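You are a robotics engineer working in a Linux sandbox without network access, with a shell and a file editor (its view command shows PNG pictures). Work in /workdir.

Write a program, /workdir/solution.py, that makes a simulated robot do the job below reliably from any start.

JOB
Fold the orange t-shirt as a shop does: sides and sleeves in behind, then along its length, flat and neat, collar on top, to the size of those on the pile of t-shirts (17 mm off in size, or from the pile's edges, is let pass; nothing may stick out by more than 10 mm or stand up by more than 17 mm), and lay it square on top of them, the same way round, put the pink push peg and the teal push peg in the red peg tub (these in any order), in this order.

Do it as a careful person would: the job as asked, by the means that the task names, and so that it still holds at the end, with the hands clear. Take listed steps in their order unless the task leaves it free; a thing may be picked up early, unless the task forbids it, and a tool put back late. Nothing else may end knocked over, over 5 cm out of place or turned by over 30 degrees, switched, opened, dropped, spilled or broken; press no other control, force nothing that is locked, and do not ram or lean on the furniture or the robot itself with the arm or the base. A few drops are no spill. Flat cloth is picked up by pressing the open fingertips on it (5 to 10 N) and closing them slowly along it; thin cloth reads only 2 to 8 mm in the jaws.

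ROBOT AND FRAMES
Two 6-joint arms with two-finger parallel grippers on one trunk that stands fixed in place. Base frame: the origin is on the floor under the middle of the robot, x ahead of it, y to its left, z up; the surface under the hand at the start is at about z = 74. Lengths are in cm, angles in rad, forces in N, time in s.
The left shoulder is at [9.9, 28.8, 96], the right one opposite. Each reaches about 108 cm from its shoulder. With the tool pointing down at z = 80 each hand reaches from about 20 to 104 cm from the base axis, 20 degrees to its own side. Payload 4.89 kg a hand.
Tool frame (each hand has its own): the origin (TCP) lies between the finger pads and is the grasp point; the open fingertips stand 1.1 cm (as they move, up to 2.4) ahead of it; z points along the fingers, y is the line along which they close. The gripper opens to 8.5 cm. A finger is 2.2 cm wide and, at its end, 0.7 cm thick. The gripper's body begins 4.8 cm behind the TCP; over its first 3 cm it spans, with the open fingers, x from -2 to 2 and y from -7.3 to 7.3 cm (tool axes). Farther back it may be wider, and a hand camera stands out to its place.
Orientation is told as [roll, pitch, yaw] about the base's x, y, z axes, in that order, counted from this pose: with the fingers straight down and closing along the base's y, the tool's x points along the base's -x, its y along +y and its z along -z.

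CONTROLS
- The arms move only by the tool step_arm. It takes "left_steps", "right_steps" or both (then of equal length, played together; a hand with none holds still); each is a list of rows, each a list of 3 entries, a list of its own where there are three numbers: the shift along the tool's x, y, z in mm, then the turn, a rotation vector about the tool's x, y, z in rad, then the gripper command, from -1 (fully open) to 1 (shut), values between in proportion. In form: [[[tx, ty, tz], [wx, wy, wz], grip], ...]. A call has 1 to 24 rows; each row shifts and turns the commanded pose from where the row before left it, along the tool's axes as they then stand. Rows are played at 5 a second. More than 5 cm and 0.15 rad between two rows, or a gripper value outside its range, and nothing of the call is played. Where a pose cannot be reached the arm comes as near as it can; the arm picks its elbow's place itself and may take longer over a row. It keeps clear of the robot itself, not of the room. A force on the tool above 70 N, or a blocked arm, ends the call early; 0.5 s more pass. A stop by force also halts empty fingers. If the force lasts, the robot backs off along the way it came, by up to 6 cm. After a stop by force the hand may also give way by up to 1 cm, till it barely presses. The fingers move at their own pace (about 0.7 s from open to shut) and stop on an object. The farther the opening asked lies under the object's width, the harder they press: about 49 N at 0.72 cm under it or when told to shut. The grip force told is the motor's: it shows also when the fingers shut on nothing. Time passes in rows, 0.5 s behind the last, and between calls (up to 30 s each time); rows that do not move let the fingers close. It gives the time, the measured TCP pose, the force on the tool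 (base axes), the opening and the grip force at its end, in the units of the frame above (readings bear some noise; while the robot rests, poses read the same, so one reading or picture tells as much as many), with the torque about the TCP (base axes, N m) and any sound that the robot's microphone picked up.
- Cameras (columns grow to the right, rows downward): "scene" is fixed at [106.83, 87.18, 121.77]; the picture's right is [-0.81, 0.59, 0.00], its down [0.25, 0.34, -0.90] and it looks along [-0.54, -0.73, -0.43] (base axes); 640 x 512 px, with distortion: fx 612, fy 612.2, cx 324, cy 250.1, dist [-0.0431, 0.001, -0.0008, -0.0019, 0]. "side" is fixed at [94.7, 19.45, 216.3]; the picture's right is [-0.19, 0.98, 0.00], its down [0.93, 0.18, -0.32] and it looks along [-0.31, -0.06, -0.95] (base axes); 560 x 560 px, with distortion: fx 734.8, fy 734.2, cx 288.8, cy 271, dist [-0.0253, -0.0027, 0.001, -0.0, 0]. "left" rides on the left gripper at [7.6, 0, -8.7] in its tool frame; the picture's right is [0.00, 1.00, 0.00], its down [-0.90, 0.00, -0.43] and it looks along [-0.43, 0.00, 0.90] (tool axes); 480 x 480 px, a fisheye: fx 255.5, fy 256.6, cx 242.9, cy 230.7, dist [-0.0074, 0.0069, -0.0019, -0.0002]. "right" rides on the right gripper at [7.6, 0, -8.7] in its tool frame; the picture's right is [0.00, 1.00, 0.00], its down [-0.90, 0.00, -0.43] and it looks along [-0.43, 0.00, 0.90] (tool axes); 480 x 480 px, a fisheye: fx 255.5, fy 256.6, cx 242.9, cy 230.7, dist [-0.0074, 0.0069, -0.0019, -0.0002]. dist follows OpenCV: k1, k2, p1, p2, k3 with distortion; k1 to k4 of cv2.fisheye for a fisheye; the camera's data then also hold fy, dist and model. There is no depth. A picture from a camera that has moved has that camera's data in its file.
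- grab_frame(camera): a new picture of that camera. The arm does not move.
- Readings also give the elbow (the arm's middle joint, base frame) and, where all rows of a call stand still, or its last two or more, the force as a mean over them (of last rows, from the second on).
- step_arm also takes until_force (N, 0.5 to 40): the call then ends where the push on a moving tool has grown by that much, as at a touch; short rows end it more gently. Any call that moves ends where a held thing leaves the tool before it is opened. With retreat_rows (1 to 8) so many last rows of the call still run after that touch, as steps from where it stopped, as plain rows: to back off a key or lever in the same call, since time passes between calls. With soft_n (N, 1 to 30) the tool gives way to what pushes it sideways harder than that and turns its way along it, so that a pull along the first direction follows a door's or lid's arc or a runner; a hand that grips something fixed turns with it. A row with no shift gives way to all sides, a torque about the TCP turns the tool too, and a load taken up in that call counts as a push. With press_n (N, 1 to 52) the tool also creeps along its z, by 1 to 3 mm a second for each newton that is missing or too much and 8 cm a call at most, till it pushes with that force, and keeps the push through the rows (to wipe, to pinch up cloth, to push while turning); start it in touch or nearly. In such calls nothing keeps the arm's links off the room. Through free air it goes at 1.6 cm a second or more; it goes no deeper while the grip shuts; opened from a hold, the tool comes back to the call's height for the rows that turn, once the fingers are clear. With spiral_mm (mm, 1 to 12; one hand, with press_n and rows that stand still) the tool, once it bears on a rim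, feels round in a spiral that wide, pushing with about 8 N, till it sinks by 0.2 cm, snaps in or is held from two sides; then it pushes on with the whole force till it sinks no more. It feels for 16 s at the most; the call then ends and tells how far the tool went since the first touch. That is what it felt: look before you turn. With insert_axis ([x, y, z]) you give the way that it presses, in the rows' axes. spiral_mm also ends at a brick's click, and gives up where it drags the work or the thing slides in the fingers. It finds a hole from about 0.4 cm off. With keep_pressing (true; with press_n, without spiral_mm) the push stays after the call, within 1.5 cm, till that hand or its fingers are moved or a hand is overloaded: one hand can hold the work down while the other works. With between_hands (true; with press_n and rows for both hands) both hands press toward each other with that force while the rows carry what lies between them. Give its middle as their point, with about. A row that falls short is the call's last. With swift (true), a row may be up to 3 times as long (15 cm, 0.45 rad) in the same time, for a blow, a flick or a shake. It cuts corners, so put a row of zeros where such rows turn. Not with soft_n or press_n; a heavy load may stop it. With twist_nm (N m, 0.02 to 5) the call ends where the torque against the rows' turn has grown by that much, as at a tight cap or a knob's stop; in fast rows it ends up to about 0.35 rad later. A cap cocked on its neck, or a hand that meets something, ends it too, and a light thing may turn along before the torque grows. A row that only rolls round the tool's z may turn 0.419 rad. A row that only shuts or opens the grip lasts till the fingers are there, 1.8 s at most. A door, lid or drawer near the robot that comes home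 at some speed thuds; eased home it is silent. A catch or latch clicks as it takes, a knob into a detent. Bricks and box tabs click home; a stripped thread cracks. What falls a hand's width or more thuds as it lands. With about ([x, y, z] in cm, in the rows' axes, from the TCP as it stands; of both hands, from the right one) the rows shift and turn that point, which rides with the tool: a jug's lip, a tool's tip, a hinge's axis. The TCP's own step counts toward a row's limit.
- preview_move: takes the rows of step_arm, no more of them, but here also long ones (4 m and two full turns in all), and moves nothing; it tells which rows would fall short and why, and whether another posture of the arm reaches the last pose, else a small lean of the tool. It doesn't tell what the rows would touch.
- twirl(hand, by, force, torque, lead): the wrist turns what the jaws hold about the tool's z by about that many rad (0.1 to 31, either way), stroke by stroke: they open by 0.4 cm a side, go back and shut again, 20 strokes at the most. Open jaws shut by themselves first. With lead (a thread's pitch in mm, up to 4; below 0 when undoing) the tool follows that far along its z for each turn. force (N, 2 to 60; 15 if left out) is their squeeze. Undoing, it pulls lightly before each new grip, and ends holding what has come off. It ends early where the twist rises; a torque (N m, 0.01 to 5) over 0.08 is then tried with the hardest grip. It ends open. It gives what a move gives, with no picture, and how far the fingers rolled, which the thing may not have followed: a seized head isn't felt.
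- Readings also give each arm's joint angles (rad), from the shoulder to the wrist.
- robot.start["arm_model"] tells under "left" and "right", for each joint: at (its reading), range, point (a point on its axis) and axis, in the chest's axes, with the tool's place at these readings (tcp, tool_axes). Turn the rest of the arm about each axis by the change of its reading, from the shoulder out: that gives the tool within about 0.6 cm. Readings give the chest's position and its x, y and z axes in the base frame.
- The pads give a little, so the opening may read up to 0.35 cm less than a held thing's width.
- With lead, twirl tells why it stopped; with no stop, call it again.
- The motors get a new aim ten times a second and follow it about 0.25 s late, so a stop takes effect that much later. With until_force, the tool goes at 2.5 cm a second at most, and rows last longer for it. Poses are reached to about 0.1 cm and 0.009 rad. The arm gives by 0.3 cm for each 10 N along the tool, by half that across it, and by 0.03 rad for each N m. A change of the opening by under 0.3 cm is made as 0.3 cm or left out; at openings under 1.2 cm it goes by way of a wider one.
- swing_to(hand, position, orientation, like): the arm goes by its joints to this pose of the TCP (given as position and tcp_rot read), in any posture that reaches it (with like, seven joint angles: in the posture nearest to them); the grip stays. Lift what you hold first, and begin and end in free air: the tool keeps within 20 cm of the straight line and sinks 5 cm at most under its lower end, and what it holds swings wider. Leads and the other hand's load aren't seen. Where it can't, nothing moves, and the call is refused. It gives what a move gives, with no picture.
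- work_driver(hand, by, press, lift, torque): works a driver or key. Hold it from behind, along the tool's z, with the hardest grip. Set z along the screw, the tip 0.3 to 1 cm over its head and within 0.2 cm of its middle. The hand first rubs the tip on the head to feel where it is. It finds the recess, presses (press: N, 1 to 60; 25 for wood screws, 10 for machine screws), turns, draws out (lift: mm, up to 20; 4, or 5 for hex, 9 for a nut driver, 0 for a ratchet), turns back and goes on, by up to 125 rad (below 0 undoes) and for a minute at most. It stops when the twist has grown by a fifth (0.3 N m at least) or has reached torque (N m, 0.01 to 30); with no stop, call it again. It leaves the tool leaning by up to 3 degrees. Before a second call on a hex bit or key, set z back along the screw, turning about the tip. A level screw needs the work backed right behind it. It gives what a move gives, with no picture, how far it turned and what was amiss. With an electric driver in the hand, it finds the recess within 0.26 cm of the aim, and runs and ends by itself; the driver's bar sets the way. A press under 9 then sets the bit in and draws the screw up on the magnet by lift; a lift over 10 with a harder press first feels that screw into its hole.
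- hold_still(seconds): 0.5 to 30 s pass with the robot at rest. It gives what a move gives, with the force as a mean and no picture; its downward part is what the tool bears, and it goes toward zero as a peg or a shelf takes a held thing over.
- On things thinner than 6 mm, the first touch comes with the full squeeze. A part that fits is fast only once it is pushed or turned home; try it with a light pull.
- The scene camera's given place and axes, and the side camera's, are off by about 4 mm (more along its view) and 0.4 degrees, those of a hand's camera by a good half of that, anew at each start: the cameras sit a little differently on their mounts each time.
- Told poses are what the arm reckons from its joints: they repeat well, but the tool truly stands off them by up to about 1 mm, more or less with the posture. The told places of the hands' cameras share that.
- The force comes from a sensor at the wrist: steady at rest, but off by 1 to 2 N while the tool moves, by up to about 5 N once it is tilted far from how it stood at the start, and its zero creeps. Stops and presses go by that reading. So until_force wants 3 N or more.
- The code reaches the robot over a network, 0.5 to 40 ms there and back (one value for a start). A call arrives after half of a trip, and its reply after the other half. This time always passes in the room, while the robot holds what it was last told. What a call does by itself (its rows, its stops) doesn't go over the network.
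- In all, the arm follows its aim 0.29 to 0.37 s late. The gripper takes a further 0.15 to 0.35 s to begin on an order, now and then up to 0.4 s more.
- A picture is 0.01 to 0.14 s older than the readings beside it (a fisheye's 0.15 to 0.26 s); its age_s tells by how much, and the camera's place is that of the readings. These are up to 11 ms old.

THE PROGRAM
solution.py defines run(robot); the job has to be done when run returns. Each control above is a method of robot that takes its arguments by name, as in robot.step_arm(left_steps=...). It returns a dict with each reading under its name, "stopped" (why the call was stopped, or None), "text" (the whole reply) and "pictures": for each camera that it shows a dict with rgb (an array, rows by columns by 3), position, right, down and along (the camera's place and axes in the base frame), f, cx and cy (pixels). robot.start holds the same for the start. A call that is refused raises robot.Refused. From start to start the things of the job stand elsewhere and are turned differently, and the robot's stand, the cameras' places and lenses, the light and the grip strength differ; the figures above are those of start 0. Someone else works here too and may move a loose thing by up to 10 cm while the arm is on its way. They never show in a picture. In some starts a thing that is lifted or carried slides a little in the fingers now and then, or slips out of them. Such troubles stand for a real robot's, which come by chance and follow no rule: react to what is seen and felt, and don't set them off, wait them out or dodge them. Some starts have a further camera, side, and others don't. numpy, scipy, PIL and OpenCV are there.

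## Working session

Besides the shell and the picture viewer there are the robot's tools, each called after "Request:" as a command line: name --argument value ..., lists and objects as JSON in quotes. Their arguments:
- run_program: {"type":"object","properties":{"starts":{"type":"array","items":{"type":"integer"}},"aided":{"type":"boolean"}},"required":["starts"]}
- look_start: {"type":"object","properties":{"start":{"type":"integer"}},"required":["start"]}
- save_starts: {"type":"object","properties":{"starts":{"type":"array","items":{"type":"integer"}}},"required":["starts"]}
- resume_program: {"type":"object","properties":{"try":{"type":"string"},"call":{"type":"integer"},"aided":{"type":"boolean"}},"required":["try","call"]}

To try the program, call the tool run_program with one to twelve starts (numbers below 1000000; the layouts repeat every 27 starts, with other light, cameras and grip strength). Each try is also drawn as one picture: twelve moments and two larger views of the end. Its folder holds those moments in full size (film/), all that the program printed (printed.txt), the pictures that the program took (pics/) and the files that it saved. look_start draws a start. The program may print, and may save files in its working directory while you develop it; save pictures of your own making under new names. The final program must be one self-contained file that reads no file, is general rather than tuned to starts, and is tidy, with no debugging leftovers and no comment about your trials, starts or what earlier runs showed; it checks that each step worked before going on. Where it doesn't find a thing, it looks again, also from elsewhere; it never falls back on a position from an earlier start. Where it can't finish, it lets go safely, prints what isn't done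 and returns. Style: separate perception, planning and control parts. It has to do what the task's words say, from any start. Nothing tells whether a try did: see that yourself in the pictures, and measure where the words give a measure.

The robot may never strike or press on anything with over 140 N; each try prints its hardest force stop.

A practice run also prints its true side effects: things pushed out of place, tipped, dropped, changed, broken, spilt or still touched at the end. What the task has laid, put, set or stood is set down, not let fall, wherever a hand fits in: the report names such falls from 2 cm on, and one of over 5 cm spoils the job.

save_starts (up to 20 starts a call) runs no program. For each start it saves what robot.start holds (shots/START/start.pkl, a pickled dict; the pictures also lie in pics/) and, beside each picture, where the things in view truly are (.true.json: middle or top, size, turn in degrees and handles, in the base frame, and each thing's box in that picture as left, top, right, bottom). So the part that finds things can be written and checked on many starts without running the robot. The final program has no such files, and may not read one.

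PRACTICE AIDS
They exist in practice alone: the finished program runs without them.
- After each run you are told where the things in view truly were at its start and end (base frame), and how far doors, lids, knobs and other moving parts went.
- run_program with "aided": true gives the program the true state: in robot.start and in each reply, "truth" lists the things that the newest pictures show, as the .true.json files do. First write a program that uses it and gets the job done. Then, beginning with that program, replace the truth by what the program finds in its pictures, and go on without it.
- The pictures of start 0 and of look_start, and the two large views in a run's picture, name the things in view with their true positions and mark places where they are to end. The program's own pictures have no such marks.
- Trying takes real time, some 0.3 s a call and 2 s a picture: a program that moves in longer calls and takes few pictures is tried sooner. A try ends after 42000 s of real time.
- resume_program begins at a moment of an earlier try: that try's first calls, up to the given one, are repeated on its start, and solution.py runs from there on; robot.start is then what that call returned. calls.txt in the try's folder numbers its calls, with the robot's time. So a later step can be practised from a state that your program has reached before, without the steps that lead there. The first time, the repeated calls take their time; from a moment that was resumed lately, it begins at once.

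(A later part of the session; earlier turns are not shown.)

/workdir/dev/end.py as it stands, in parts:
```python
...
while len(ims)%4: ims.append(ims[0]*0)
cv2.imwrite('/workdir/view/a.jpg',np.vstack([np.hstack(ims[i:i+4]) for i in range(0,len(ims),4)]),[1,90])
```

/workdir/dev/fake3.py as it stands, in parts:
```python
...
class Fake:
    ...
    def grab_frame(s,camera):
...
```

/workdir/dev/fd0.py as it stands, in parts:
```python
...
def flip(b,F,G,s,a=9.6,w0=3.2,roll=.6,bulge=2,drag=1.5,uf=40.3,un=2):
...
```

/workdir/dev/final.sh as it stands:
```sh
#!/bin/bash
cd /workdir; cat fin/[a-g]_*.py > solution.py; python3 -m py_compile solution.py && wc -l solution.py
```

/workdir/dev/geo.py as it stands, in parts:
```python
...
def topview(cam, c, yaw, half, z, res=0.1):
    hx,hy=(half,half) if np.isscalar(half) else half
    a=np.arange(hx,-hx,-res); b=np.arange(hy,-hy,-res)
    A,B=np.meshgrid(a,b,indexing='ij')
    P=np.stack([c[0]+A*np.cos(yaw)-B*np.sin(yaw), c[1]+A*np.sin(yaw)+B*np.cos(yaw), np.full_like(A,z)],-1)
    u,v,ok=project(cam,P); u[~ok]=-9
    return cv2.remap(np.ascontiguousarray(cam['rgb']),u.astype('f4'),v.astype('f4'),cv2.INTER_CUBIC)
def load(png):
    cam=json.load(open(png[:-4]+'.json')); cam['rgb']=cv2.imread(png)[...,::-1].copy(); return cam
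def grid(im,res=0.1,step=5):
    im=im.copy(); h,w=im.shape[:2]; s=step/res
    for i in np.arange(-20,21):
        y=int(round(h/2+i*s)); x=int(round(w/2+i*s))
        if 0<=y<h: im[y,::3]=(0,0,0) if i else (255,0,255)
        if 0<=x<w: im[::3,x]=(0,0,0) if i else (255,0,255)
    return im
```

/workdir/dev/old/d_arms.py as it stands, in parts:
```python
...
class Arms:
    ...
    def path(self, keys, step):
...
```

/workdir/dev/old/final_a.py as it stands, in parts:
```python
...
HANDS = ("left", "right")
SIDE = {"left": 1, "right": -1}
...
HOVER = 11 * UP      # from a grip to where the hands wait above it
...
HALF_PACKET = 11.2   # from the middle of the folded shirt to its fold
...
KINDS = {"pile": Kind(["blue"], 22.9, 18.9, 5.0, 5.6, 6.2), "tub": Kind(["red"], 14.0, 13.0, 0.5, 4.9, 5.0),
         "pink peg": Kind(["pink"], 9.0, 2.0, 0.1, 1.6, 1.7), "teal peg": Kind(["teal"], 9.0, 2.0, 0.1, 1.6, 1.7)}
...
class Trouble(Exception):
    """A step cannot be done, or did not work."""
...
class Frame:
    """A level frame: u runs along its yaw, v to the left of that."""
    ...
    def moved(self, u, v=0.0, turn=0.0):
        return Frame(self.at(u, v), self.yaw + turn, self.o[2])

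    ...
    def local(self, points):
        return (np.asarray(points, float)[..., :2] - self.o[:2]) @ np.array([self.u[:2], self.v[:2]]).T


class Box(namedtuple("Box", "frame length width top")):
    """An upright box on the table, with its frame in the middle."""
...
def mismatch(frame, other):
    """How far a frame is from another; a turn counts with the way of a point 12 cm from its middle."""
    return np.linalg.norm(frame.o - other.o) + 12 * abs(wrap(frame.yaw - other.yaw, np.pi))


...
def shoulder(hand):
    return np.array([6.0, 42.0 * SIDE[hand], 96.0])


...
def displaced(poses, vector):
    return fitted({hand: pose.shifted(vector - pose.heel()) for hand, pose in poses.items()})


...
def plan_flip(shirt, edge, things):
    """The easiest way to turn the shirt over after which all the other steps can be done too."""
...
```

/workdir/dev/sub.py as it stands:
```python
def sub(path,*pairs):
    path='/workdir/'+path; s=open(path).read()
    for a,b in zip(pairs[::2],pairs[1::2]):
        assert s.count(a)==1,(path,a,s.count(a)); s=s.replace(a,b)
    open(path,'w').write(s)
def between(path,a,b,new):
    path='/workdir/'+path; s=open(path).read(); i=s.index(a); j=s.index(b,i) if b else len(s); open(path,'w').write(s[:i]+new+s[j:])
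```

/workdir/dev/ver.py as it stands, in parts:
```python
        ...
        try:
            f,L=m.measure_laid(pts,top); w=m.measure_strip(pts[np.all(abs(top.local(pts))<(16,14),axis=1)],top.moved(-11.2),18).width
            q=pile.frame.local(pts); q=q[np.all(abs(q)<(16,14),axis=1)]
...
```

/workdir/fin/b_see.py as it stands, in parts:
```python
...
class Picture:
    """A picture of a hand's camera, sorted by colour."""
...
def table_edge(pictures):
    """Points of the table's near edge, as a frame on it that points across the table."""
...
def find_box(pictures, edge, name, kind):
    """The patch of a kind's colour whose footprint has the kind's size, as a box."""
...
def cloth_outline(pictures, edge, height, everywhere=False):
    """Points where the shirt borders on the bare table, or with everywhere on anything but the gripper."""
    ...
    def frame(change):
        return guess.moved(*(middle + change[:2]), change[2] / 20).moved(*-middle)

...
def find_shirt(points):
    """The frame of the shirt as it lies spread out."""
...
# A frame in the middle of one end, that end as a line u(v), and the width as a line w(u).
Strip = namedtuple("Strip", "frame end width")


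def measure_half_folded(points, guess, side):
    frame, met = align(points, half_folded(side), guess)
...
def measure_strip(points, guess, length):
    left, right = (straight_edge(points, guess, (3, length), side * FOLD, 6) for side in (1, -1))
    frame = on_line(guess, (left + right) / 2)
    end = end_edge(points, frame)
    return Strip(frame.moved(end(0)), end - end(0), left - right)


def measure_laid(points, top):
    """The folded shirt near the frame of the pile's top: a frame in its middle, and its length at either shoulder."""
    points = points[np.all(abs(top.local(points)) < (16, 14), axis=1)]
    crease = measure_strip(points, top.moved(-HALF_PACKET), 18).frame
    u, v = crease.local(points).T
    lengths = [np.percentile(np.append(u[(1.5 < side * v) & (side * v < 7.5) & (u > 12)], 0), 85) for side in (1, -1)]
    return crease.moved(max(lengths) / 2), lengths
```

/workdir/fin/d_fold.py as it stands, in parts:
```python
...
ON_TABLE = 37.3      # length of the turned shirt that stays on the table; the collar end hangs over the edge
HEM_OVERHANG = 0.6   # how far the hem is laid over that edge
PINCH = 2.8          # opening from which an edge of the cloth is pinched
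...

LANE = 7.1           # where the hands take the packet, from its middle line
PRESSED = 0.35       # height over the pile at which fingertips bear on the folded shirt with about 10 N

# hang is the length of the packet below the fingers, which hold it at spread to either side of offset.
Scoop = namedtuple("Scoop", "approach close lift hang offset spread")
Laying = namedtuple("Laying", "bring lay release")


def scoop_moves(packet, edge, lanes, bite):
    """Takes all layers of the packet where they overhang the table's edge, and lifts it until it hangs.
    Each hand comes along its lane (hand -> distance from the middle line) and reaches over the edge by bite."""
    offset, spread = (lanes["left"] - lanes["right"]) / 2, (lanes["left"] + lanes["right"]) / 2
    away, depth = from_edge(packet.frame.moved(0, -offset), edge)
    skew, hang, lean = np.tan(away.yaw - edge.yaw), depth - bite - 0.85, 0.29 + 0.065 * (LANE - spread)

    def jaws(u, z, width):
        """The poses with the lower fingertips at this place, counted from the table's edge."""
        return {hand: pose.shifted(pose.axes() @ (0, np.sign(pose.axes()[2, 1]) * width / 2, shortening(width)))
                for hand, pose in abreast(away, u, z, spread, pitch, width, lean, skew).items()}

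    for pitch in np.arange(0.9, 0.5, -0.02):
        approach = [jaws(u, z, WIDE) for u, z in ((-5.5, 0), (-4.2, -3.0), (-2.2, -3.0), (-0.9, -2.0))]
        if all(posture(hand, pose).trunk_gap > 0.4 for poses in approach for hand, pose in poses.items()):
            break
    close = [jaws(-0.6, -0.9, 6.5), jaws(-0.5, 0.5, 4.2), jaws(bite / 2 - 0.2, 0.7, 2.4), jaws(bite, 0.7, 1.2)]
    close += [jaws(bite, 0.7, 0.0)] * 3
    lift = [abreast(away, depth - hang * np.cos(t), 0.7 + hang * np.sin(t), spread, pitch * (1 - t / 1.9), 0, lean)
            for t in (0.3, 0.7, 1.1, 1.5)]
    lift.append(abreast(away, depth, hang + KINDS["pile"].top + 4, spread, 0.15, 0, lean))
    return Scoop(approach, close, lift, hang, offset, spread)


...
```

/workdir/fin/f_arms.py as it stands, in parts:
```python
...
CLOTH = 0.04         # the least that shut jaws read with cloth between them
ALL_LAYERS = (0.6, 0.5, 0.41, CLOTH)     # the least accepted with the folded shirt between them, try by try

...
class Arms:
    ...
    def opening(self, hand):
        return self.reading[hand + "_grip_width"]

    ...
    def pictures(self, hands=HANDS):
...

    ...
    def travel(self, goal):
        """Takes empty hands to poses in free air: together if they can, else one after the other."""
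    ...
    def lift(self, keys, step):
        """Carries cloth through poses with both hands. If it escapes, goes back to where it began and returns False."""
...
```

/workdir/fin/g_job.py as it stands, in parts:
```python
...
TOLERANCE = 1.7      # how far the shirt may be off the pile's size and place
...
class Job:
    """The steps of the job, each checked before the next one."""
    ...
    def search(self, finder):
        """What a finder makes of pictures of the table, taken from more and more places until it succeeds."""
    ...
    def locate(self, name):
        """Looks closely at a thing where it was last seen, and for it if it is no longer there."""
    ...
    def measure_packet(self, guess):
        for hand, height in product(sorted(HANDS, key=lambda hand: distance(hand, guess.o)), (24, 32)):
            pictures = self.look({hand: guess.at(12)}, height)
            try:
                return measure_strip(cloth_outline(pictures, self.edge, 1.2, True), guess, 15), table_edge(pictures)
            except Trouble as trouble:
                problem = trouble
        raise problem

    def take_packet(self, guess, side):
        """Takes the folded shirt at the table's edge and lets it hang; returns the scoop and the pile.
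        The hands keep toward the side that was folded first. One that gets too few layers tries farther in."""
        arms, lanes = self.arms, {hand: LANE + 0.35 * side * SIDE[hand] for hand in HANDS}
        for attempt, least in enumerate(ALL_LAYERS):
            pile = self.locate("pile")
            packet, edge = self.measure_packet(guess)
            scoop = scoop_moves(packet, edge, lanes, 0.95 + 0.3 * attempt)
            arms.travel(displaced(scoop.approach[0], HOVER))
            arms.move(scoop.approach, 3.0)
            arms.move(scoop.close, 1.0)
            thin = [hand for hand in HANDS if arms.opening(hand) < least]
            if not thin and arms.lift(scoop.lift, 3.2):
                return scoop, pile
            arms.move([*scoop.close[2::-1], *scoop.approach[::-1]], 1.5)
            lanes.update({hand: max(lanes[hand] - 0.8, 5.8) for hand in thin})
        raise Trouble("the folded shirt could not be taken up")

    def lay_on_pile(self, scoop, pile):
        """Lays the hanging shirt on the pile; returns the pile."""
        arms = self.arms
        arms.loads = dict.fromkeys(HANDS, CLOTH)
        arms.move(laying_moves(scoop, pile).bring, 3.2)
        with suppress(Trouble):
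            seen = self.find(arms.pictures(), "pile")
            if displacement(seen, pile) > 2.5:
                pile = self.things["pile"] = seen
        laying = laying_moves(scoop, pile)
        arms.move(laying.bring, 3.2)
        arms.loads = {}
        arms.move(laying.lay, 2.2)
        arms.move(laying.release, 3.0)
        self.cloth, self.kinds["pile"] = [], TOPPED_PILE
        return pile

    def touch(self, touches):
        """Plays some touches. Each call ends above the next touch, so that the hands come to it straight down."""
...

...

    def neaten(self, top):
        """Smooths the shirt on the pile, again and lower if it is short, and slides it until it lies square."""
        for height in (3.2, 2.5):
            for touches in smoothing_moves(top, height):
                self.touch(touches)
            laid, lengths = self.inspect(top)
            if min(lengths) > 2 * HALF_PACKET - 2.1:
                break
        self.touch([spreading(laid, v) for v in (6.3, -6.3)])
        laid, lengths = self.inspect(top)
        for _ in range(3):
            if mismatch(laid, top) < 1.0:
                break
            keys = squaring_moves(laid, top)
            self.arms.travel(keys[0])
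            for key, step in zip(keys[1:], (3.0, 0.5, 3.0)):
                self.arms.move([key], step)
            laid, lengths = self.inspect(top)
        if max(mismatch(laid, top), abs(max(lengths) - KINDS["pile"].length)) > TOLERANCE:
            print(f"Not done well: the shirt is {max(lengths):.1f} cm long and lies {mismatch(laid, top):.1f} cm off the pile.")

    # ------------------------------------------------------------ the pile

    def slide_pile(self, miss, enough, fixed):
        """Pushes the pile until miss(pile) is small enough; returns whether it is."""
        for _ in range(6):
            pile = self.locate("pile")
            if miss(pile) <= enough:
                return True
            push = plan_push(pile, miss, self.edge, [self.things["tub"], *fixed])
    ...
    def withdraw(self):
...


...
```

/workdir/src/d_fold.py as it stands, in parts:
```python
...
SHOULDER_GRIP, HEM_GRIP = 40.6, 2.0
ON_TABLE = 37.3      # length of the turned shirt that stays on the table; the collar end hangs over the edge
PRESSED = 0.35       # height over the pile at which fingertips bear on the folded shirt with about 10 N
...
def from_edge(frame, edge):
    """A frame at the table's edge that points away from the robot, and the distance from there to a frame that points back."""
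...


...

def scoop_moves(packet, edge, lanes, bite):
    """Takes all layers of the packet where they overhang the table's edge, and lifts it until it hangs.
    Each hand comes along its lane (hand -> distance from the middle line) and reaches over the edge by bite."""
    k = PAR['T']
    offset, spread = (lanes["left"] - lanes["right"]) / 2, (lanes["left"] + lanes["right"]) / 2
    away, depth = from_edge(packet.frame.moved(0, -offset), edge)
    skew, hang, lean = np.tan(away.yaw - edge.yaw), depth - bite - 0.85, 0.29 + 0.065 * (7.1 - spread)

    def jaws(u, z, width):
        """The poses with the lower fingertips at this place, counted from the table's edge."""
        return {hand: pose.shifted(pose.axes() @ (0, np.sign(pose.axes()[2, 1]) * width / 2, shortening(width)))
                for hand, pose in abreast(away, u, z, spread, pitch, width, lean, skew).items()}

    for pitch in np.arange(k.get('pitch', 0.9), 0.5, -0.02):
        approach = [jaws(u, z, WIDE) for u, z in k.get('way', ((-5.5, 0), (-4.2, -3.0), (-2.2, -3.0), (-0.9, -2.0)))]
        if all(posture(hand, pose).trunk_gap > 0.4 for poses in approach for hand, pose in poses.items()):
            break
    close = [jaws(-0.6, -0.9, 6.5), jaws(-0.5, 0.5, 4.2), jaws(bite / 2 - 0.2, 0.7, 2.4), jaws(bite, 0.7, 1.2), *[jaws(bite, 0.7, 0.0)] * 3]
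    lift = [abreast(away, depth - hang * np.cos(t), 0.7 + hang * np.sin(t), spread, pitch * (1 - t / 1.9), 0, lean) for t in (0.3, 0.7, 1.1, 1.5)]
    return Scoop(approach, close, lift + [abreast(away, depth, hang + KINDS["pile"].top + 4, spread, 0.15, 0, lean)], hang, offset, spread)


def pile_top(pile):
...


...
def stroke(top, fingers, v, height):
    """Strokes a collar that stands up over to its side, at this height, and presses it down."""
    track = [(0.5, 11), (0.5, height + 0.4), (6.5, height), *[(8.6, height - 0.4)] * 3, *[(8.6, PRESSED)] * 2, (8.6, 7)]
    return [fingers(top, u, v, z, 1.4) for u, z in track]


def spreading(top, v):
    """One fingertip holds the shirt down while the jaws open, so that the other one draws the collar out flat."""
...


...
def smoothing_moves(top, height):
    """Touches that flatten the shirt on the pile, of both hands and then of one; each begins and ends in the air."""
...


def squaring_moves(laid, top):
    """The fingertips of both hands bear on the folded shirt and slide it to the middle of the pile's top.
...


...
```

View /workdir/view/b.jpg

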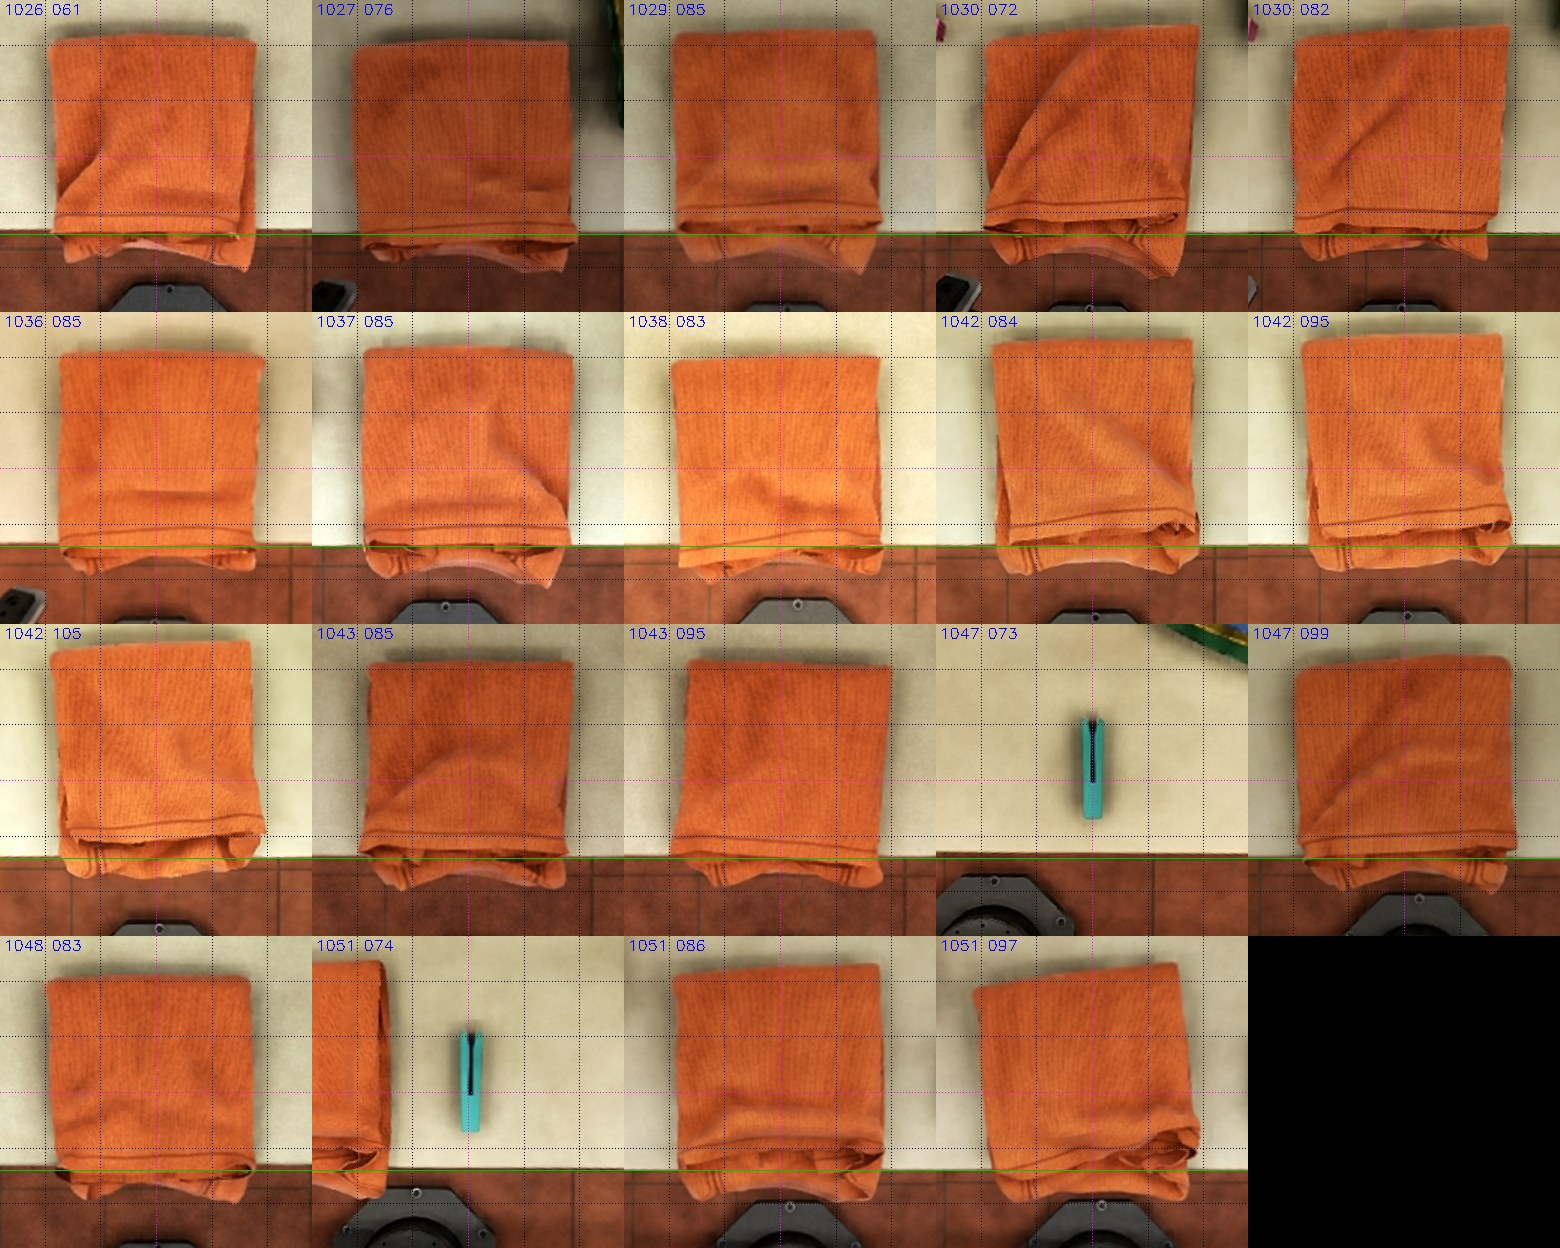

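```bash
cd /workdir; cat > /tmp/ed1.py <<'E'
from sub import *
sub('fin/d_fold.py',
'ON_TABLE = 37.3 ','ON_TABLE = 37.7 ',
'HEM_OVERHANG = 0.6 ','HEM_OVERHANG = 0.9 ',
'''LANE = 7.1           # where the hands take the packet, from its middle line
''','''LANE = 7.1           # where the hands take the packet, from its middle line
BITE = 0.95          # how far they reach over the table's edge for it
''',
'''# hang is the length of the packet below the fingers, which hold it at spread to either side of offset.
Scoop = namedtuple("Scoop", "approach close lift hang offset spread")
''','''# hang is the length of the packet below the fingers, which hold it at spread to either side of offset.
# In place of the lift, draw pulls the packet nearer by gain and opens the jaws for a deeper grip.
Scoop = namedtuple("Scoop", "approach close lift hang offset spread draw gain")
''',
'def scoop_moves(packet, edge, lanes, bite):','def scoop_moves(packet, edge, lanes):',
'''    Each hand comes along its lane (hand -> distance from the middle line) and reaches over the edge by bite."""''',
'''    Each hand comes along its lane (hand -> distance from the middle line)."""''',
'depth - bite - 0.85','depth - BITE - 0.85',
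'''    close = [jaws(-0.6, -0.9, 6.5), jaws(-0.5, 0.5, 4.2), jaws(bite / 2 - 0.2, 0.7, 2.4), jaws(bite, 0.7, 1.2)]
    close += [jaws(bite, 0.7, 0.0)] * 3
''','''    close = [jaws(-0.6, -0.9, 6.5), jaws(-0.5, 0.5, 4.2), jaws(BITE / 2 - 0.2, 0.7, 2.4), jaws(BITE, 0.7, 1.2)]
    close += [jaws(BITE, 0.7, 0.0)] * 3
    pull = np.clip(depth - 16.9, 0.4, 1.5)
    draw = [jaws(BITE - pull, 0.7, 0.0), *[jaws(BITE - pull, 0.7, 2.4)] * 2, *close[1::-1], *approach[:1:-1]]
''',
'return Scoop(approach, close, lift, hang, offset, spread)','return Scoop(approach, close, lift, hang, offset, spread, draw, pull - 0.3)',
'track = [(0.5, 11), (0.5, height + 0.4),','track = [(-1.0, 11), (-1.0, height + 0.4),',
)
sub('fin/f_arms.py',
'ALL_LAYERS = (0.6, 0.5, 0.41, CLOTH)     # the least accepted with the folded shirt between them, try by try',
'ALL_LAYERS = ((0.6, 0.5), (0.45, CLOTH))     # the least accepted with the folded shirt between them, grip by grip')
between('fin/g_job.py','    def take_packet(','    def lay_on_pile(','''    def take_packet(self, guess, side):
        """Takes the folded shirt at the table's edge and lets it hang; returns the scoop and the pile.
        The hands keep toward the side that was folded first. If one gets too few layers, they draw
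        the packet nearer and that hand takes it farther in."""
        arms, lanes = self.arms, {hand: LANE + 0.35 * side * SIDE[hand] for hand in HANDS}
        for demands in ALL_LAYERS:
            pile = self.locate("pile")
            packet, edge = self.measure_packet(guess)
            scoop = scoop_moves(packet, edge, lanes)
            arms.travel(displaced(scoop.approach[0], HOVER))
            arms.move(scoop.approach, 3.0)
            for least in demands:
                arms.move(scoop.close, 1.0)
                thin = [hand for hand in HANDS if arms.opening(hand) < least]
                if not thin and arms.lift(scoop.lift, 3.2):
                    return scoop, pile
                arms.move(scoop.draw, 1.0)
                if not thin:
                    break
                lanes.update({hand: max(lanes[hand] - 0.8, 5.8) for hand in thin})
                packet = packet.moved(scoop.gain)
                scoop = scoop_moves(packet, edge, lanes)
                arms.move(scoop.approach[2:], 1.5)
            arms.move(scoop.approach[2::-1], 1.5)
        raise Trouble("the folded shirt could not be taken up")

''')
sub('fin/g_job.py',
'return measure_strip(cloth_outline(pictures, self.edge, 1.2, True), guess, 15), table_edge(pictures)',
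'return measure_strip(cloth_outline(pictures, self.edge, 1.2, True), guess, 15).frame, table_edge(pictures)')
sub('fin/d_fold.py','from_edge(packet.frame.moved(0, -offset), edge)','from_edge(packet.moved(0, -offset), edge)')
sub('fin/b_see.py',
'''    """The folded shirt near the frame of the pile's top: a frame in its middle, and its length at either shoulder."""''',
'''    """The folded shirt near the frame of the pile's top."""''',
'''    crease = measure_strip(points, top.moved(-HALF_PACKET), 18).frame
''','''    crease, _, width = measure_strip(points, top.moved(-HALF_PACKET), 18)
''',
'return crease.moved(max(lengths) / 2), lengths','return Laid(crease.moved(max(lengths) / 2), lengths, max(width([2, 18])))',
'''Strip = namedtuple("Strip", "frame end width")
''','''Strip = namedtuple("Strip", "frame end width")
# A frame in the middle of the folded shirt, its length at either shoulder, and its width.
Laid = namedtuple("Laid", "frame lengths width")
''')
between('fin/g_job.py','    def neaten(','    # ------------------------------------------------------------ the pile','''    def neaten(self, top):
        """Smooths the shirt on the pile, again and lower if it is short, and slides it until it lies square."""
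        for height in (3.2, 2.5):
            for touches in smoothing_moves(top, height):
                self.touch(touches)
            laid = self.inspect(top)
            if min(laid.lengths) > 2 * HALF_PACKET - 2.1:
                break
        self.touch([spreading(laid.frame, v) for v in (6.3, -6.3)])
        laid = self.inspect(top)
        for _ in range(3):
            if mismatch(laid.frame, top) < 1.0:
                break
            keys = squaring_moves(laid.frame, top)
            self.arms.travel(keys[0])
            for key, step in zip(keys[1:], (3.0, 0.5, 3.0)):
                self.arms.move([key], step)
            laid = self.inspect(top)
        length, off, wanted = max(laid.lengths), mismatch(laid.frame, top), KINDS["pile"]
        if max(off, abs(length - wanted.length), abs(laid.width - wanted.width)) > TOLERANCE:
            print(f"Not done well: the shirt measures {length:.1f} by {laid.width:.1f} cm and lies {off:.1f} cm off the pile.")

''')
sub('dev/ver.py','f,L=m.measure_laid(pts,top)','f,L,_=m.measure_laid(pts,top)')
E
PYTHONPATH=dev python3 /tmp/ed1.py && dev/final.sh
cat > dev/rs.py <<'E'


# ---- dev: resume at the packet
def log(*a):
    with open('log.txt','a') as f: print(*a,file=f)
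np.set_printoptions(precision=2,suppress=True)
def state(job,tag,F,cam='scene'):
    r=job.arms.robot.grab_frame(camera=cam); tr=r.get('truth') or []
    cv2.imwrite(f'x_{tag}_{cam}.png',r['pictures'][cam]['rgb'][...,::-1])
    for t in (tr['things'] if isinstance(tr,dict) else tr):
        if t['name']=='orange t-shirt':
            L=lambda q:[*np.round(F.local(q),1).tolist(),round(float(q[2]-F.o[2]),1)]
            log('#',tag,'own',[L(q) for q in t['own_corners']],'cor',[L(q) for q in t['corners']],'neck',L(t['neck']),'mid',L(t['centre']),'top %.1f'%(t['top_z']-F.o[2]),t['lies_open'])
def run(robot):
    job=Job(robot); arms=job.arms
    key=min(CASES,key=lambda k:np.linalg.norm(np.array(CASES[k]['left'])-robot.start['left_position'])); c=CASES[key]; log(key)
    job.edge=Frame(c['edge'][:2],c['edge'][2])
    job.things={n:Box(Frame(p[:2],p[2]),KINDS[n].length,KINDS[n].width,KINDS[n].top) for n,p in c['things'].items()}
    guess=Frame(c['guess'][:2],c['guess'][2]); F=job.edge.moved(0,guess.o[1])
    mv=arms.move; n=[0]
    def move(keys,step=4.6,**o):
        r=mv(keys,step,**o)
        if step==1.0:
            n[0]+=1; log('grip',n[0],[arms.opening(h) for h in HANDS],[arms.reading[h+'_force'] for h in HANDS]); state(job,'g%d'%n[0],F); arms.pictures()
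        return r
    arms.move=move
    mp=job.measure_packet
    def measure(g):
        p,e=mp(g); log('depth',from_edge(p,e)[1]); state(job,'m%d'%n[0],F); return p,e
    job.measure_packet=measure
    pile=job.lay_on_pile(*job.take_packet(guess,c['side'])); top=pile_top(pile); state(job,'laid',top)
    ins=job.inspect
    def inspect(t):
        l=ins(t); n[0]+=1; log('laid',top.local(l.frame.o),np.array(l.lengths),l.width); state(job,'i%d'%n[0],top); return l
    job.inspect=inspect
    job.neaten(top); job.withdraw(); state(job,'end',top)
E
cat > /tmp/cases.py <<'E'
import sys,glob,re,json,numpy as np,importlib.util
sys.path.insert(0,'/workdir/dev'); from geo import *
sp=importlib.util.spec_from_file_location('s','/workdir/dev/old/final_a.py'); m=importlib.util.module_from_spec(sp); sp.loader.exec_module(m)
out={}
for s,pk in ((1042,84),(1051,86),(1030,72),(1043,85)):
    d=f'/workdir/runs/024_start{s}'
    fs=[f for f in sorted(glob.glob(d+'/pics/*.png')) if re.search('left|right',f) and '/000' not in f and int(f.split('/')[-1][:3])<=pk]
    P=[m.Picture(load(f)) for f in fs]; edge=m.table_edge(P[:2]); th={}
    for p in P:
        for n,k in m.KINDS.items():
            try: th[n]=m.find_box([p],edge,n,k)
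            except m.Trouble: pass
    shirt=m.find_shirt(m.cloth_outline(P[:2],edge,.3)); flip=m.plan_flip(shirt,edge,{n:m.find_box(P[:2],edge,n,k) for n,k in m.KINDS.items()})
    lf=[f for f in fs if 'left' in f][-1]
    g=flip.target.moved(19.5)
    out[s]=dict(edge=[*edge.o[:2],edge.yaw],things={n:[*b.frame.o[:2],b.frame.yaw] for n,b in th.items()},guess=[*g.o[:2],g.yaw],side=flip.side,cam=load(fs[-1])['position'],last=fs[-3:])
    print(s,json.dumps(out[s]))
json.dump(out,open('/tmp/cases.json','w'))
E
python3 /tmp/cases.py
```

```text
1471 solution.py
1042 {"edge": [50.984779423879175, 0.0, 0.001777765681915974], "things": {"tub": [81.182373046875, 46.78121566772461, 0.8897008009113745], "pink peg": [64.05565643310547, 56.67469024658203, 0.9291495403484458], "teal peg": [62.14726638793945, -48.055233001708984, -0.013261210648050081], "pile": [67.17173767089844, -30.8962459564209, -0.2725584254450144]}, "guess": [68.78392248631377, 0.49785227116925157, 3.143370419271709], "side": 1, "cam": [55.86, 0.03, 109.08], "last": ["/workdir/runs/024_start1042/pics/080_right.png", "/workdir/runs/024_start1042/pics/082_right.png", "/workdir/runs/024_start1042/pics/084_left.png"]}
1051 {"edge": [41.35614073454824, 0.0, -0.0006577093570334639], "things": {"tub": [59.42406463623047, 25.592985153198242, -1.555054180814059], "pink peg": [64.738525390625, 43.47288513183594, -0.8992460363114092], "pile": [61.91057586669922, -40.78828811645508, -0.006620884786046055], "teal peg": [49.074981689453125, -15.034358978271484, -0.002892192943825478]}, "guess": [59.15795275316441, 2.749190594877964, 3.1409349442327597], "side": 1, "cam": [45.93, 1.68, 108.98], "last": ["/workdir/runs/024_start1051/pics/082_right.png", "/workdir/runs/024_start1051/pics/084_right.png", "/workdir/runs/024_start1051/pics/086_left.png"]}
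1030 {"edge": [51.17949381573112, 0.0, -0.0003822042874192529], "things": {"tub": [75.70440673828125, 35.419254302978516, 1.0845932597493269], "pink peg": [70.46381378173828, 16.563949584960938, 1.3506691516269256], "pile": [78.39141845703125, -24.871658325195312, 0.034806323266628914], "teal peg": [61.16196060180664, -39.673397064208984, 0.28887717805107105]}, "guess": [68.97915624178238, -0.8866306750574298, 3.141210449302374], "side": 1, "cam": [55.58, -1.65, 109.1], "last": ["/workdir/runs/024_start1030/pics/067_right.png", "/workdir/runs/024_start1030/pics/069_right.png", "/workdir/runs/024_start1030/pics/072_right.png"]}
1043 {"edge": [55.543423373238085, 0.0, 0.002621576227129684], "things": {"tub": [76.22840118408203, 46.09901428222656, 1.513051404352872], "pink peg": [65.49222564697266, 52.24774932861328, -1.5473174762640536], "teal peg": [66.43931579589844, -53.92985153198242, 0.012302975119217407], "pile": [71.05107879638672, -30.779586791992188, 0.06580526660320452]}, "guess": [73.34033699813557, 1.2006268310922135, 3.1442142298169227], "side": 1, "cam": [59.91, 0.76, 109.01], "last": ["/workdir/runs/024_start1043/pics/080_right.png", "/workdir/runs/024_start1043/pics/082_right.png", "/workdir/runs/024_start1043/pics/085_left.png"]}
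```

```bash
cd /workdir; python3 - <<'E'
import json
c=json.load(open('/tmp/cases.json'))
s=open('dev/rs.py').read().replace("np.array(CASES[k]['left'])-robot.start['left_position']","np.array(CASES[k]['things']['pile'][:2])+(6,0)-robot.start['right_position'][:2]")
open('dev/rs.py','w').write(s+'CASES='+repr({k:{a:b for a,b in v.items() if a not in('cam','last')} for k,v in c.items()})+'\n')
E
cat fin/[a-g]_*.py dev/rs.py > solution.py; python3 -m py_compile solution.py; sed -n 1,80p dev/fake3.py
```

```text
"""toy stand-in: kinematics, flat-shaded pictures, pushed pile, pegs; fake3.py [-m] [layouts]"""
import sys,pickle,os,numpy as np,importlib.util,time,cv2
sys.path.insert(0,'/workdir/dev'); from layouts import layout; from reach1 import pile_of,EDGE
from scipy.spatial.transform import Rotation as Rot
sp=importlib.util.spec_from_file_location('sol',os.environ.get('SOL','/workdir/solution.py')); m=importlib.util.module_from_spec(sp); sp.loader.exec_module(m)
m.FAKE=True; Frame,Box=m.Frame,m.Box; R0=np.diag([-1.,1,-1]); MOVE='-m' in sys.argv
COL={'pile':(50,90,200),'tub':(200,30,30),'pink peg':(230,130,190),'teal peg':(30,170,170),'shirt':(230,120,40)}
NAMES={'pile':'folded blue t-shirt','tub':'red peg tub','pink peg':'pink push peg','teal peg':'teal push peg'}
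class Fake:
    class Refused(Exception): pass
    def __init__(s,i):
        s.start=pickle.load(open(f'/workdir/shots/{i}/start.pkl','rb')); L=layout(i%27); L.update(layout(i)); j=i%27; c,y,_=pile_of(j)
        if j==14: c=[79.7,-42]
        s.T={'pile':Box(Frame(c,np.radians(y)),22.9,18.9,6.2)}; s.edge=EDGE[j]; s.rng=np.random.default_rng(i)
        for n in ('tub','pink peg','teal peg'):
            t=L.get(NAMES[n]) or {14:dict(centre=(80,45),yaw=-90),16:dict(centre=(80,45),yaw=-120)}[j]; k=m.KINDS[n]; s.T[n]=Box(Frame(t['centre'],np.radians(t['yaw'])),k.length,k.width,k.top)
        c=np.array(L['orange t-shirt']['own_corners']); s.cloth=Frame((c[0]+c[1])/2,m.bearing(c[0]-c[1])-np.pi/2).world(m.SHIRT); s.stage=0; s.shut=False
        s.cur=dict(s.start); s.t=0; s.P={h:[np.array(s.cur[h+'_position']),Rot.from_euler('xyz',s.cur[h+'_tcp_rot']).as_matrix()@R0,8.5] for h in m.HANDS}
        s.held={}; s.anchor={}; s.home=dict(s.T); s.bad=set(); s.n=0; s.pics=0; s.shuffle=s.rng.integers(3,75) if MOVE else -1; s.slip=MOVE; s.tcloth=0
        s.rays=m.pixel_rays({**s.start['pictures']['left'],'right':(1,0,0),'down':(0,1,0),'along':(0,0,1)})
    def pose(s,h):
        p,R,w=s.P[h]; return m.Pose.from_axes(p+2.4*R[:,2],R,w,0)
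    def physics(s):
        Q={h:s.pose(h) for h in m.HANDS}; f=m.fault([Q],margin=-.3)
        if f: s.bad.add(f[:18]+'@%d'%s.stage)
        shut=all(q.width<.1 for q in Q.values())
        if s.shut and not shut:
            s.stage+=1; fl=s.flip; G=fl.target; R=lambda a,b:np.array([(a,9.3),(b,9.3),(b,-9.3),(a,-9.3)])
            s.cloth=[G.world(m.half_folded(fl.side)),G.world(R(0,43)),G.world(R(19.5,43)),None][min(s.stage,4)-1]
        s.shut=shut
        for h,q in Q.items():
            R=s.P[h][1]
            for n in m.PEGS:
                b=s.T[n]; l=b.frame.local(q.tip)
                if h not in s.held and q.width<1.9 and abs(l[0])<4 and abs(l[1])<1.2 and q.tip[2]<75.7 and not shut: s.held[h]=(n,R.T@(b.frame.o-q.tip),R.T@b.frame.u)
            if h in s.held:
                n,o,u=s.held[h]; o=q.tip+R@o; drop=s.slip and o[2]>76 and s.rng.random()<.05; s.T[n]=s.T[n]._replace(frame=Frame(o,m.bearing(R@u),o[2]))
                if q.width>2.1 or drop:
                    if o[2]>75.2: s.bad.add('slipped' if drop else 'fall %.1f'%(o[2]-74)); s.slip=False
                    del s.held[h]; s.T[n]=s.T[n]._replace(frame=Frame(o,m.bearing(R@u)))
            for n,b in s.T.items():
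                inside=n=='tub' and b.distance(q.tip[None,:2])[0]==0
                if n!='pile' and not inside and m.hand_room(q,[b])<-.2 and not(n in m.PEGS and b.distance(q.tip[None,:2])[0]<.3): s.bad.add('hit '+n+'@%d'%s.stage)
            for _ in range(8):
              for k in (1,-1):
                ahead=R[:,0]*np.sign(R[:2,0]@(s.T['pile'].frame.o-q.tip)[:2])
                p=q.tip-m.shortening(q.width)*R[:,2]+k*(q.width/2+.35)*R[:,1]+1.1*ahead; b=s.T['pile']; F=b.frame; l=F.local(p); pen=np.array([11.45,9.45])-abs(l)
                if p[2]>80 or pen.min()<-.05: s.anchor.pop((h,k),0); continue
                if p[2]>76.3: s.bad.add('pile high')
                a=pen.argmin()
                if (h,k) not in s.anchor: e=l.copy(); e[a]+=np.sign(l[a])*pen[a]; s.anchor[h,k]=e
                r=s.anchor[h,k]; rp=np.array([-r[1],r[0]])/9; f=np.linalg.solve(np.eye(2)+np.outer(rp,rp),l-r)
                if f[a]*r[a]>=0: s.anchor.pop((h,k)); continue
                f[1-a]=np.clip(f[1-a],-abs(f[a]),abs(f[a])); s.T['pile']=b._replace(frame=F.moved(*f,rp@f/9))
        for n in m.PEGS:
            if m.room(s.T['pile'].outline(),[s.T[n]])==0 and s.T[n].frame.o[2]<80: s.bad.add('pile hits '+n)
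    def step_arm(s,until_force=None,press_n=None,**kw):
        n=len(kw.get('left_steps') or kw['right_steps']); assert 0<n<=24; stopped=None; s.n+=1; s.rows.append(kw)
        if s.n==s.shuffle:
            k=s.rng.choice(['tub','pink peg','teal peg','pile']); b=s.T[k]
            for _ in range(30):
                c=b._replace(frame=Frame(b.frame.o+s.rng.uniform(5,10)*m.heading(s.rng.uniform(0,7)),b.frame.yaw))
                if k not in [x[0] for x in s.held.values()] and m.room(c.outline(),[x for j,x in s.T.items() if j!=k])>2 and c.outline()[:,0].min()>s.edge+1 and (s.cloth is None or m.room(s.cloth,[c])>2): s.T[k]=s.home[k]=c; s.bad.add(f'(moved {k} @{s.stage})'); break
        for i in range(n):
            for h in m.HANDS:
                if h+'_steps' in kw: t,w,g=kw[h+'_steps'][i]; assert np.linalg.norm(t)<=50 and np.linalg.norm(w)<=.15 and abs(g)<=1,(t,w)
            sub=4 if min(s.P[h][0][2] for h in m.HANDS)<82 else 1; old={h:list(v) for h,v in s.P.items()}
            for j in range(1,sub+1):
                for h in m.HANDS:
                    if h+'_steps' in kw:
                        t,w,g=kw[h+'_steps'][i]; p,R,_=old[h]; s.P[h]=[p+R@t/10*j/sub,R@Rot.from_rotvec(np.array(w)*j/sub).as_matrix(),(1-g)*4.25]
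                s.physics()
                if until_force and any(s.T[x[0]].frame.o[2]<74+.3*(s.T['tub'].distance(s.T[x[0]].frame.o[None,:2])[0]==0) for x in s.held.values()): stopped='touch'; break
            if stopped: break
        s.t+=.5+.2*n; s.cur=dict(s.cur,clock=s.t,stopped=stopped,text='')
        for h,(p,R,w) in s.P.items():
            s.cur[h+'_position']=p.round(2).tolist(); s.cur[h+'_tcp_rot']=Rot.from_matrix(R@R0).as_euler('xyz').round(3).tolist(); s.cur[h+'_grip_width']=1.9 if h in s.held else .75 if s.shut else w
        return s.cur
    def grab_frame(s,camera):
        p,R,_=s.P[camera]; s.pics+=1; c=dict(s.start['pictures'][camera],position=p+R@(7.6,0,-8.7),right=R[:,1],down=R@(-.9036,0,-.4285),along=R@(-.4285,0,.9036))
```

Request:
resume_program --try "024_start1042" --call 64 --aided true

```text
start 1042: the program ran to its end; ended at 263 s after 73 calls; force stops 0; side effects: kaos pile was pushed out of place; picture: runs/025_start1042/film.png
truly, at the start (base frame, cm): orange t-shirt middle [79.8, 12.0, 74.2], its own corners (two of the hem, then the upper outer ends) [[55.0, 26.1, 74.2], [58.5, -7.0, 74.2], [93.9, -11.9, 74.3], [88.6, 38.3, 74.3]], the middle of its top edge [100.0, 14.1, 74.2], 100% lying open; pink push peg middle [63.7, 55.8, 74.8], turned -126.0 degrees; red peg tub top [80.5, 47.1, 74.4], turned -121.0 degrees; teal push peg middle [68.4, -16.8, 74.8], turned -146.0 degrees; red peg tub middle [80.5, 47.1, 76.5], turned -121.0 degrees; folded blue t-shirt middle [79.4, -33.8, 79.2], turned -108.0 degrees; folded yellow t-shirt middle [79.9, -33.7, 77.1], turned -107.0 degrees; folded green t-shirt middle [79.2, -34.0, 75.0], turned -109.0 degrees
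truly, at the end (base frame, cm): orange t-shirt middle [66.4, -30.8, 81.5], its own corners (two of the hem, then the upper outer ends) [[74.1, -31.4, 81.1], [72.2, -34.3, 81.8], [71.9, -29.3, 81.4], [68.8, -36.6, 83.0]], the middle of its top edge [77.1, -35.3, 80.4], 26% lying open; pink push peg middle [63.7, 55.8, 74.8], turned -126.0 degrees; red peg tub top [80.5, 47.1, 74.4], turned -121.0 degrees; teal push peg middle [61.9, -48.0, 74.8], turned -180.0 degrees; folded blue t-shirt middle [67.7, -30.3, 79.2], turned -107.0 degrees; folded yellow t-shirt middle [68.2, -30.3, 77.1], turned -106.0 degrees; folded green t-shirt middle [67.9, -30.8, 75.0], turned -108.0 degrees; red peg tub middle [80.5, 47.1, 76.5], turned -121.0 degrees
```

```bash
cd /workdir; cat runs/025_start1042/log.txt; cat runs/025_start1042/printed.txt; ls runs/025_start1042 runs/025_start1042/pics
```

```text
1042
depth 18.833877752737415
# m0 own [[0.3, 1.4, 1.2], [1.4, -3.5, 1.2], [2.1, 1.7, 1.2], [2.9, -6.2, 0.5]] cor [[18.3, -8.9, 2.0], [17.7, 8.6, 1.0], [-3.0, 7.8, -1.7], [-1.3, -9.7, -1.0]] neck [-2.1, -1.6, -3.7] mid [8.0, -0.8, 1.2] top 4.7 0.26
grip 1 [0.52, 0.71] [[-0.5, 1.9, 2.4], [1.1, 2.7, 3.8]]
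# g1 own [[0.9, 1.3, 1.3], [1.5, -3.0, 1.2], [2.4, 1.5, 1.1], [3.2, -5.6, 0.3]] cor [[18.1, -9.0, 2.1], [17.3, 8.5, 1.9], [-1.1, 7.4, 2.6], [0.6, -9.8, 1.7]] neck [-0.6, -1.4, 0.0] mid [8.0, -0.7, 1.3] top 4.0 0.24
grip 2 [8.53, 8.48] [[-0.7, 2.5, 0.8], [1.4, 2.3, 1.0]]
# g2 own [[-0.5, 1.0, 0.9], [0.6, -3.2, 1.3], [1.2, 1.5, 1.1], [2.1, -5.8, 0.5]] cor [[17.2, -8.9, 1.9], [16.5, 8.7, 1.2], [-2.7, 7.6, -1.2], [-0.8, -9.9, 0.0]] neck [-1.7, -1.5, -3.9] mid [7.1, -0.6, 1.1] top 4.0 0.24
grip 3 [0.71, 0.84] [[-0.9, 1.5, 3.5], [2.1, 3.5, 5.1]]
# g3 own [[0.1, 1.0, 1.5], [0.5, -3.0, 1.2], [1.5, 1.4, 0.9], [2.1, -5.5, 0.3]] cor [[16.9, -9.1, 2.1], [16.2, 8.4, 2.0], [-0.9, 7.0, 2.5], [0.1, -9.9, 1.8]] neck [-1.1, -1.9, -0.5] mid [7.0, -0.8, 1.3] top 3.8 0.23
# laid own [[6.5, 1.1, 1.6], [5.7, -2.0, 1.5], [3.7, 2.5, 1.2], [3.4, -4.3, 2.6]] cor [[9.1, 6.4, 2.5], [-9.6, 8.4, 1.2], [-10.1, -9.1, 1.5], [8.1, -7.8, 1.7]] neck [4.2, -1.1, 4.1] mid [-0.9, -0.4, 1.6] top 5.1 0.23
laid [0.74 0.11] [22.6  21.86] 18.331125636898975
# i4 own [[6.6, 1.0, 0.9], [5.8, -2.3, 1.3], [3.8, 2.6, 1.2], [3.5, -4.8, 2.9]] cor [[10.6, 6.9, 0.9], [-9.8, 8.3, 1.4], [-10.3, -9.0, 1.4], [10.7, -6.9, 0.2]] neck [10.8, -0.1, 0.2] mid [-0.6, -0.5, 1.2] top 3.5 0.26
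laid [ 2.03 -0.35] [22.32 21.19] 18.163287505965094
# i5 own [[7.7, 1.3, 0.9], [7.5, -2.0, 1.3], [4.8, 2.4, 1.1], [6.0, -5.1, 2.9]] cor [[10.7, 9.0, -0.1], [-9.5, 6.7, 2.1], [-7.8, -10.9, 0.7], [13.4, -6.2, -1.2]] neck [12.3, 0.0, -1.0] mid [0.8, -1.2, 1.3] top 3.6 0.27
laid [ 0.79 -0.32] [22.65 21.87] 17.777746414946222
# i6 own [[6.7, 0.7, 0.9], [6.0, -2.6, 1.7], [4.0, 2.0, 1.2], [3.4, -5.8, 2.7]] cor [[10.3, 7.9, 0.7], [-9.8, 7.6, 1.4], [-10.3, -9.6, 1.6], [10.3, -9.1, 1.4]] neck [10.9, -2.0, 0.2] mid [-0.7, -1.1, 1.3] top 3.6 0.27
laid [ 0.19 -0.41] [22.6  21.75] 17.73344286801824
# i7 own [[6.3, 0.5, 0.9], [5.2, -2.8, 1.6], [3.6, 1.9, 1.2], [2.6, -6.0, 2.8]] cor [[10.0, 7.4, 0.8], [-10.0, 8.0, 1.2], [-11.2, -9.0, 1.4], [11.1, -7.7, 0.7]] neck [10.2, -2.4, 0.2] mid [-1.3, -1.1, 1.3] top 3.7 0.26
# end own [[6.3, 0.5, 0.9], [5.2, -2.8, 1.6], [3.6, 1.9, 1.2], [2.6, -6.0, 2.8]] cor [[10.0, 7.4, 0.8], [-10.0, 8.0, 1.2], [-11.2, -9.0, 1.4], [11.1, -7.7, 0.7]] neck [10.2, -2.4, 0.2] mid [-1.3, -1.1, 1.3] top 3.7 0.26
runs/025_start1042:
calls.txt
film
film.png
log.txt
pics
printed.txt
solution.py
x_end_scene.png
x_g1_scene.png
x_g2_scene.png
x_g3_scene.png
x_i4_scene.png
x_i5_scene.png
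x_i6_scene.png
x_i7_scene.png
x_laid_scene.png
x_m0_scene.png

runs/025_start1042/pics:
083_right.json
083_right.png
085_right.json
085_right.png
088_left.json
088_left.png
089_scene.json
089_scene.png
094_scene.json
094_scene.png
095_left.json
095_left.png
096_right.json
096_right.png
098_scene.json
098_scene.png
099_left.json
099_left.png
100_right.json
100_right.png
103_scene.json
103_scene.png
104_left.json
104_left.png
105_right.json
105_right.png
109_left.json
109_left.png
110_right.json
110_right.png
115_scene.json
115_scene.png
136_right.json
136_right.png
137_scene.json
137_scene.png
144_right.json
144_right.png
145_scene.json
145_scene.png
153_right.json
153_right.png
154_scene.json
154_scene.png
163_right.json
163_right.png
164_scene.json
164_scene.png
166_scene.json
166_scene.png
```

```bash
cd /workdir; cat > dev/lv.py <<'E'
# lv.py x y yawdeg pics... : top views of the laid shirt
import sys,numpy as np,cv2
sys.path.insert(0,'/workdir/dev'); from geo import *
x,y,a=map(float,sys.argv[1:4]); S=400; A=[]
for f in sys.argv[4:]:
    t=grid(topview(load(f),(x,y),np.radians(a),15,81.5,30/S),30/S)[:S,:S].copy(); cv2.putText(t,f.split('/')[-1],(3,14),0,.5,(0,0,255),1); A.append(t)
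while len(A)%4: A.append(A[0]*0)
cv2.imwrite('/workdir/view/a.jpg',np.vstack([np.hstack(A[i:i+4]) for i in range(0,len(A),4)])[...,::-1],[1,88])
E
python3 dev/lv.py 67.7 -30.4 -16 runs/025_start1042/pics/{136,144,153,163}_right.png runs/025_start1042/pics/{115,137,145,166}_scene.png
```

```text
(no output)
```

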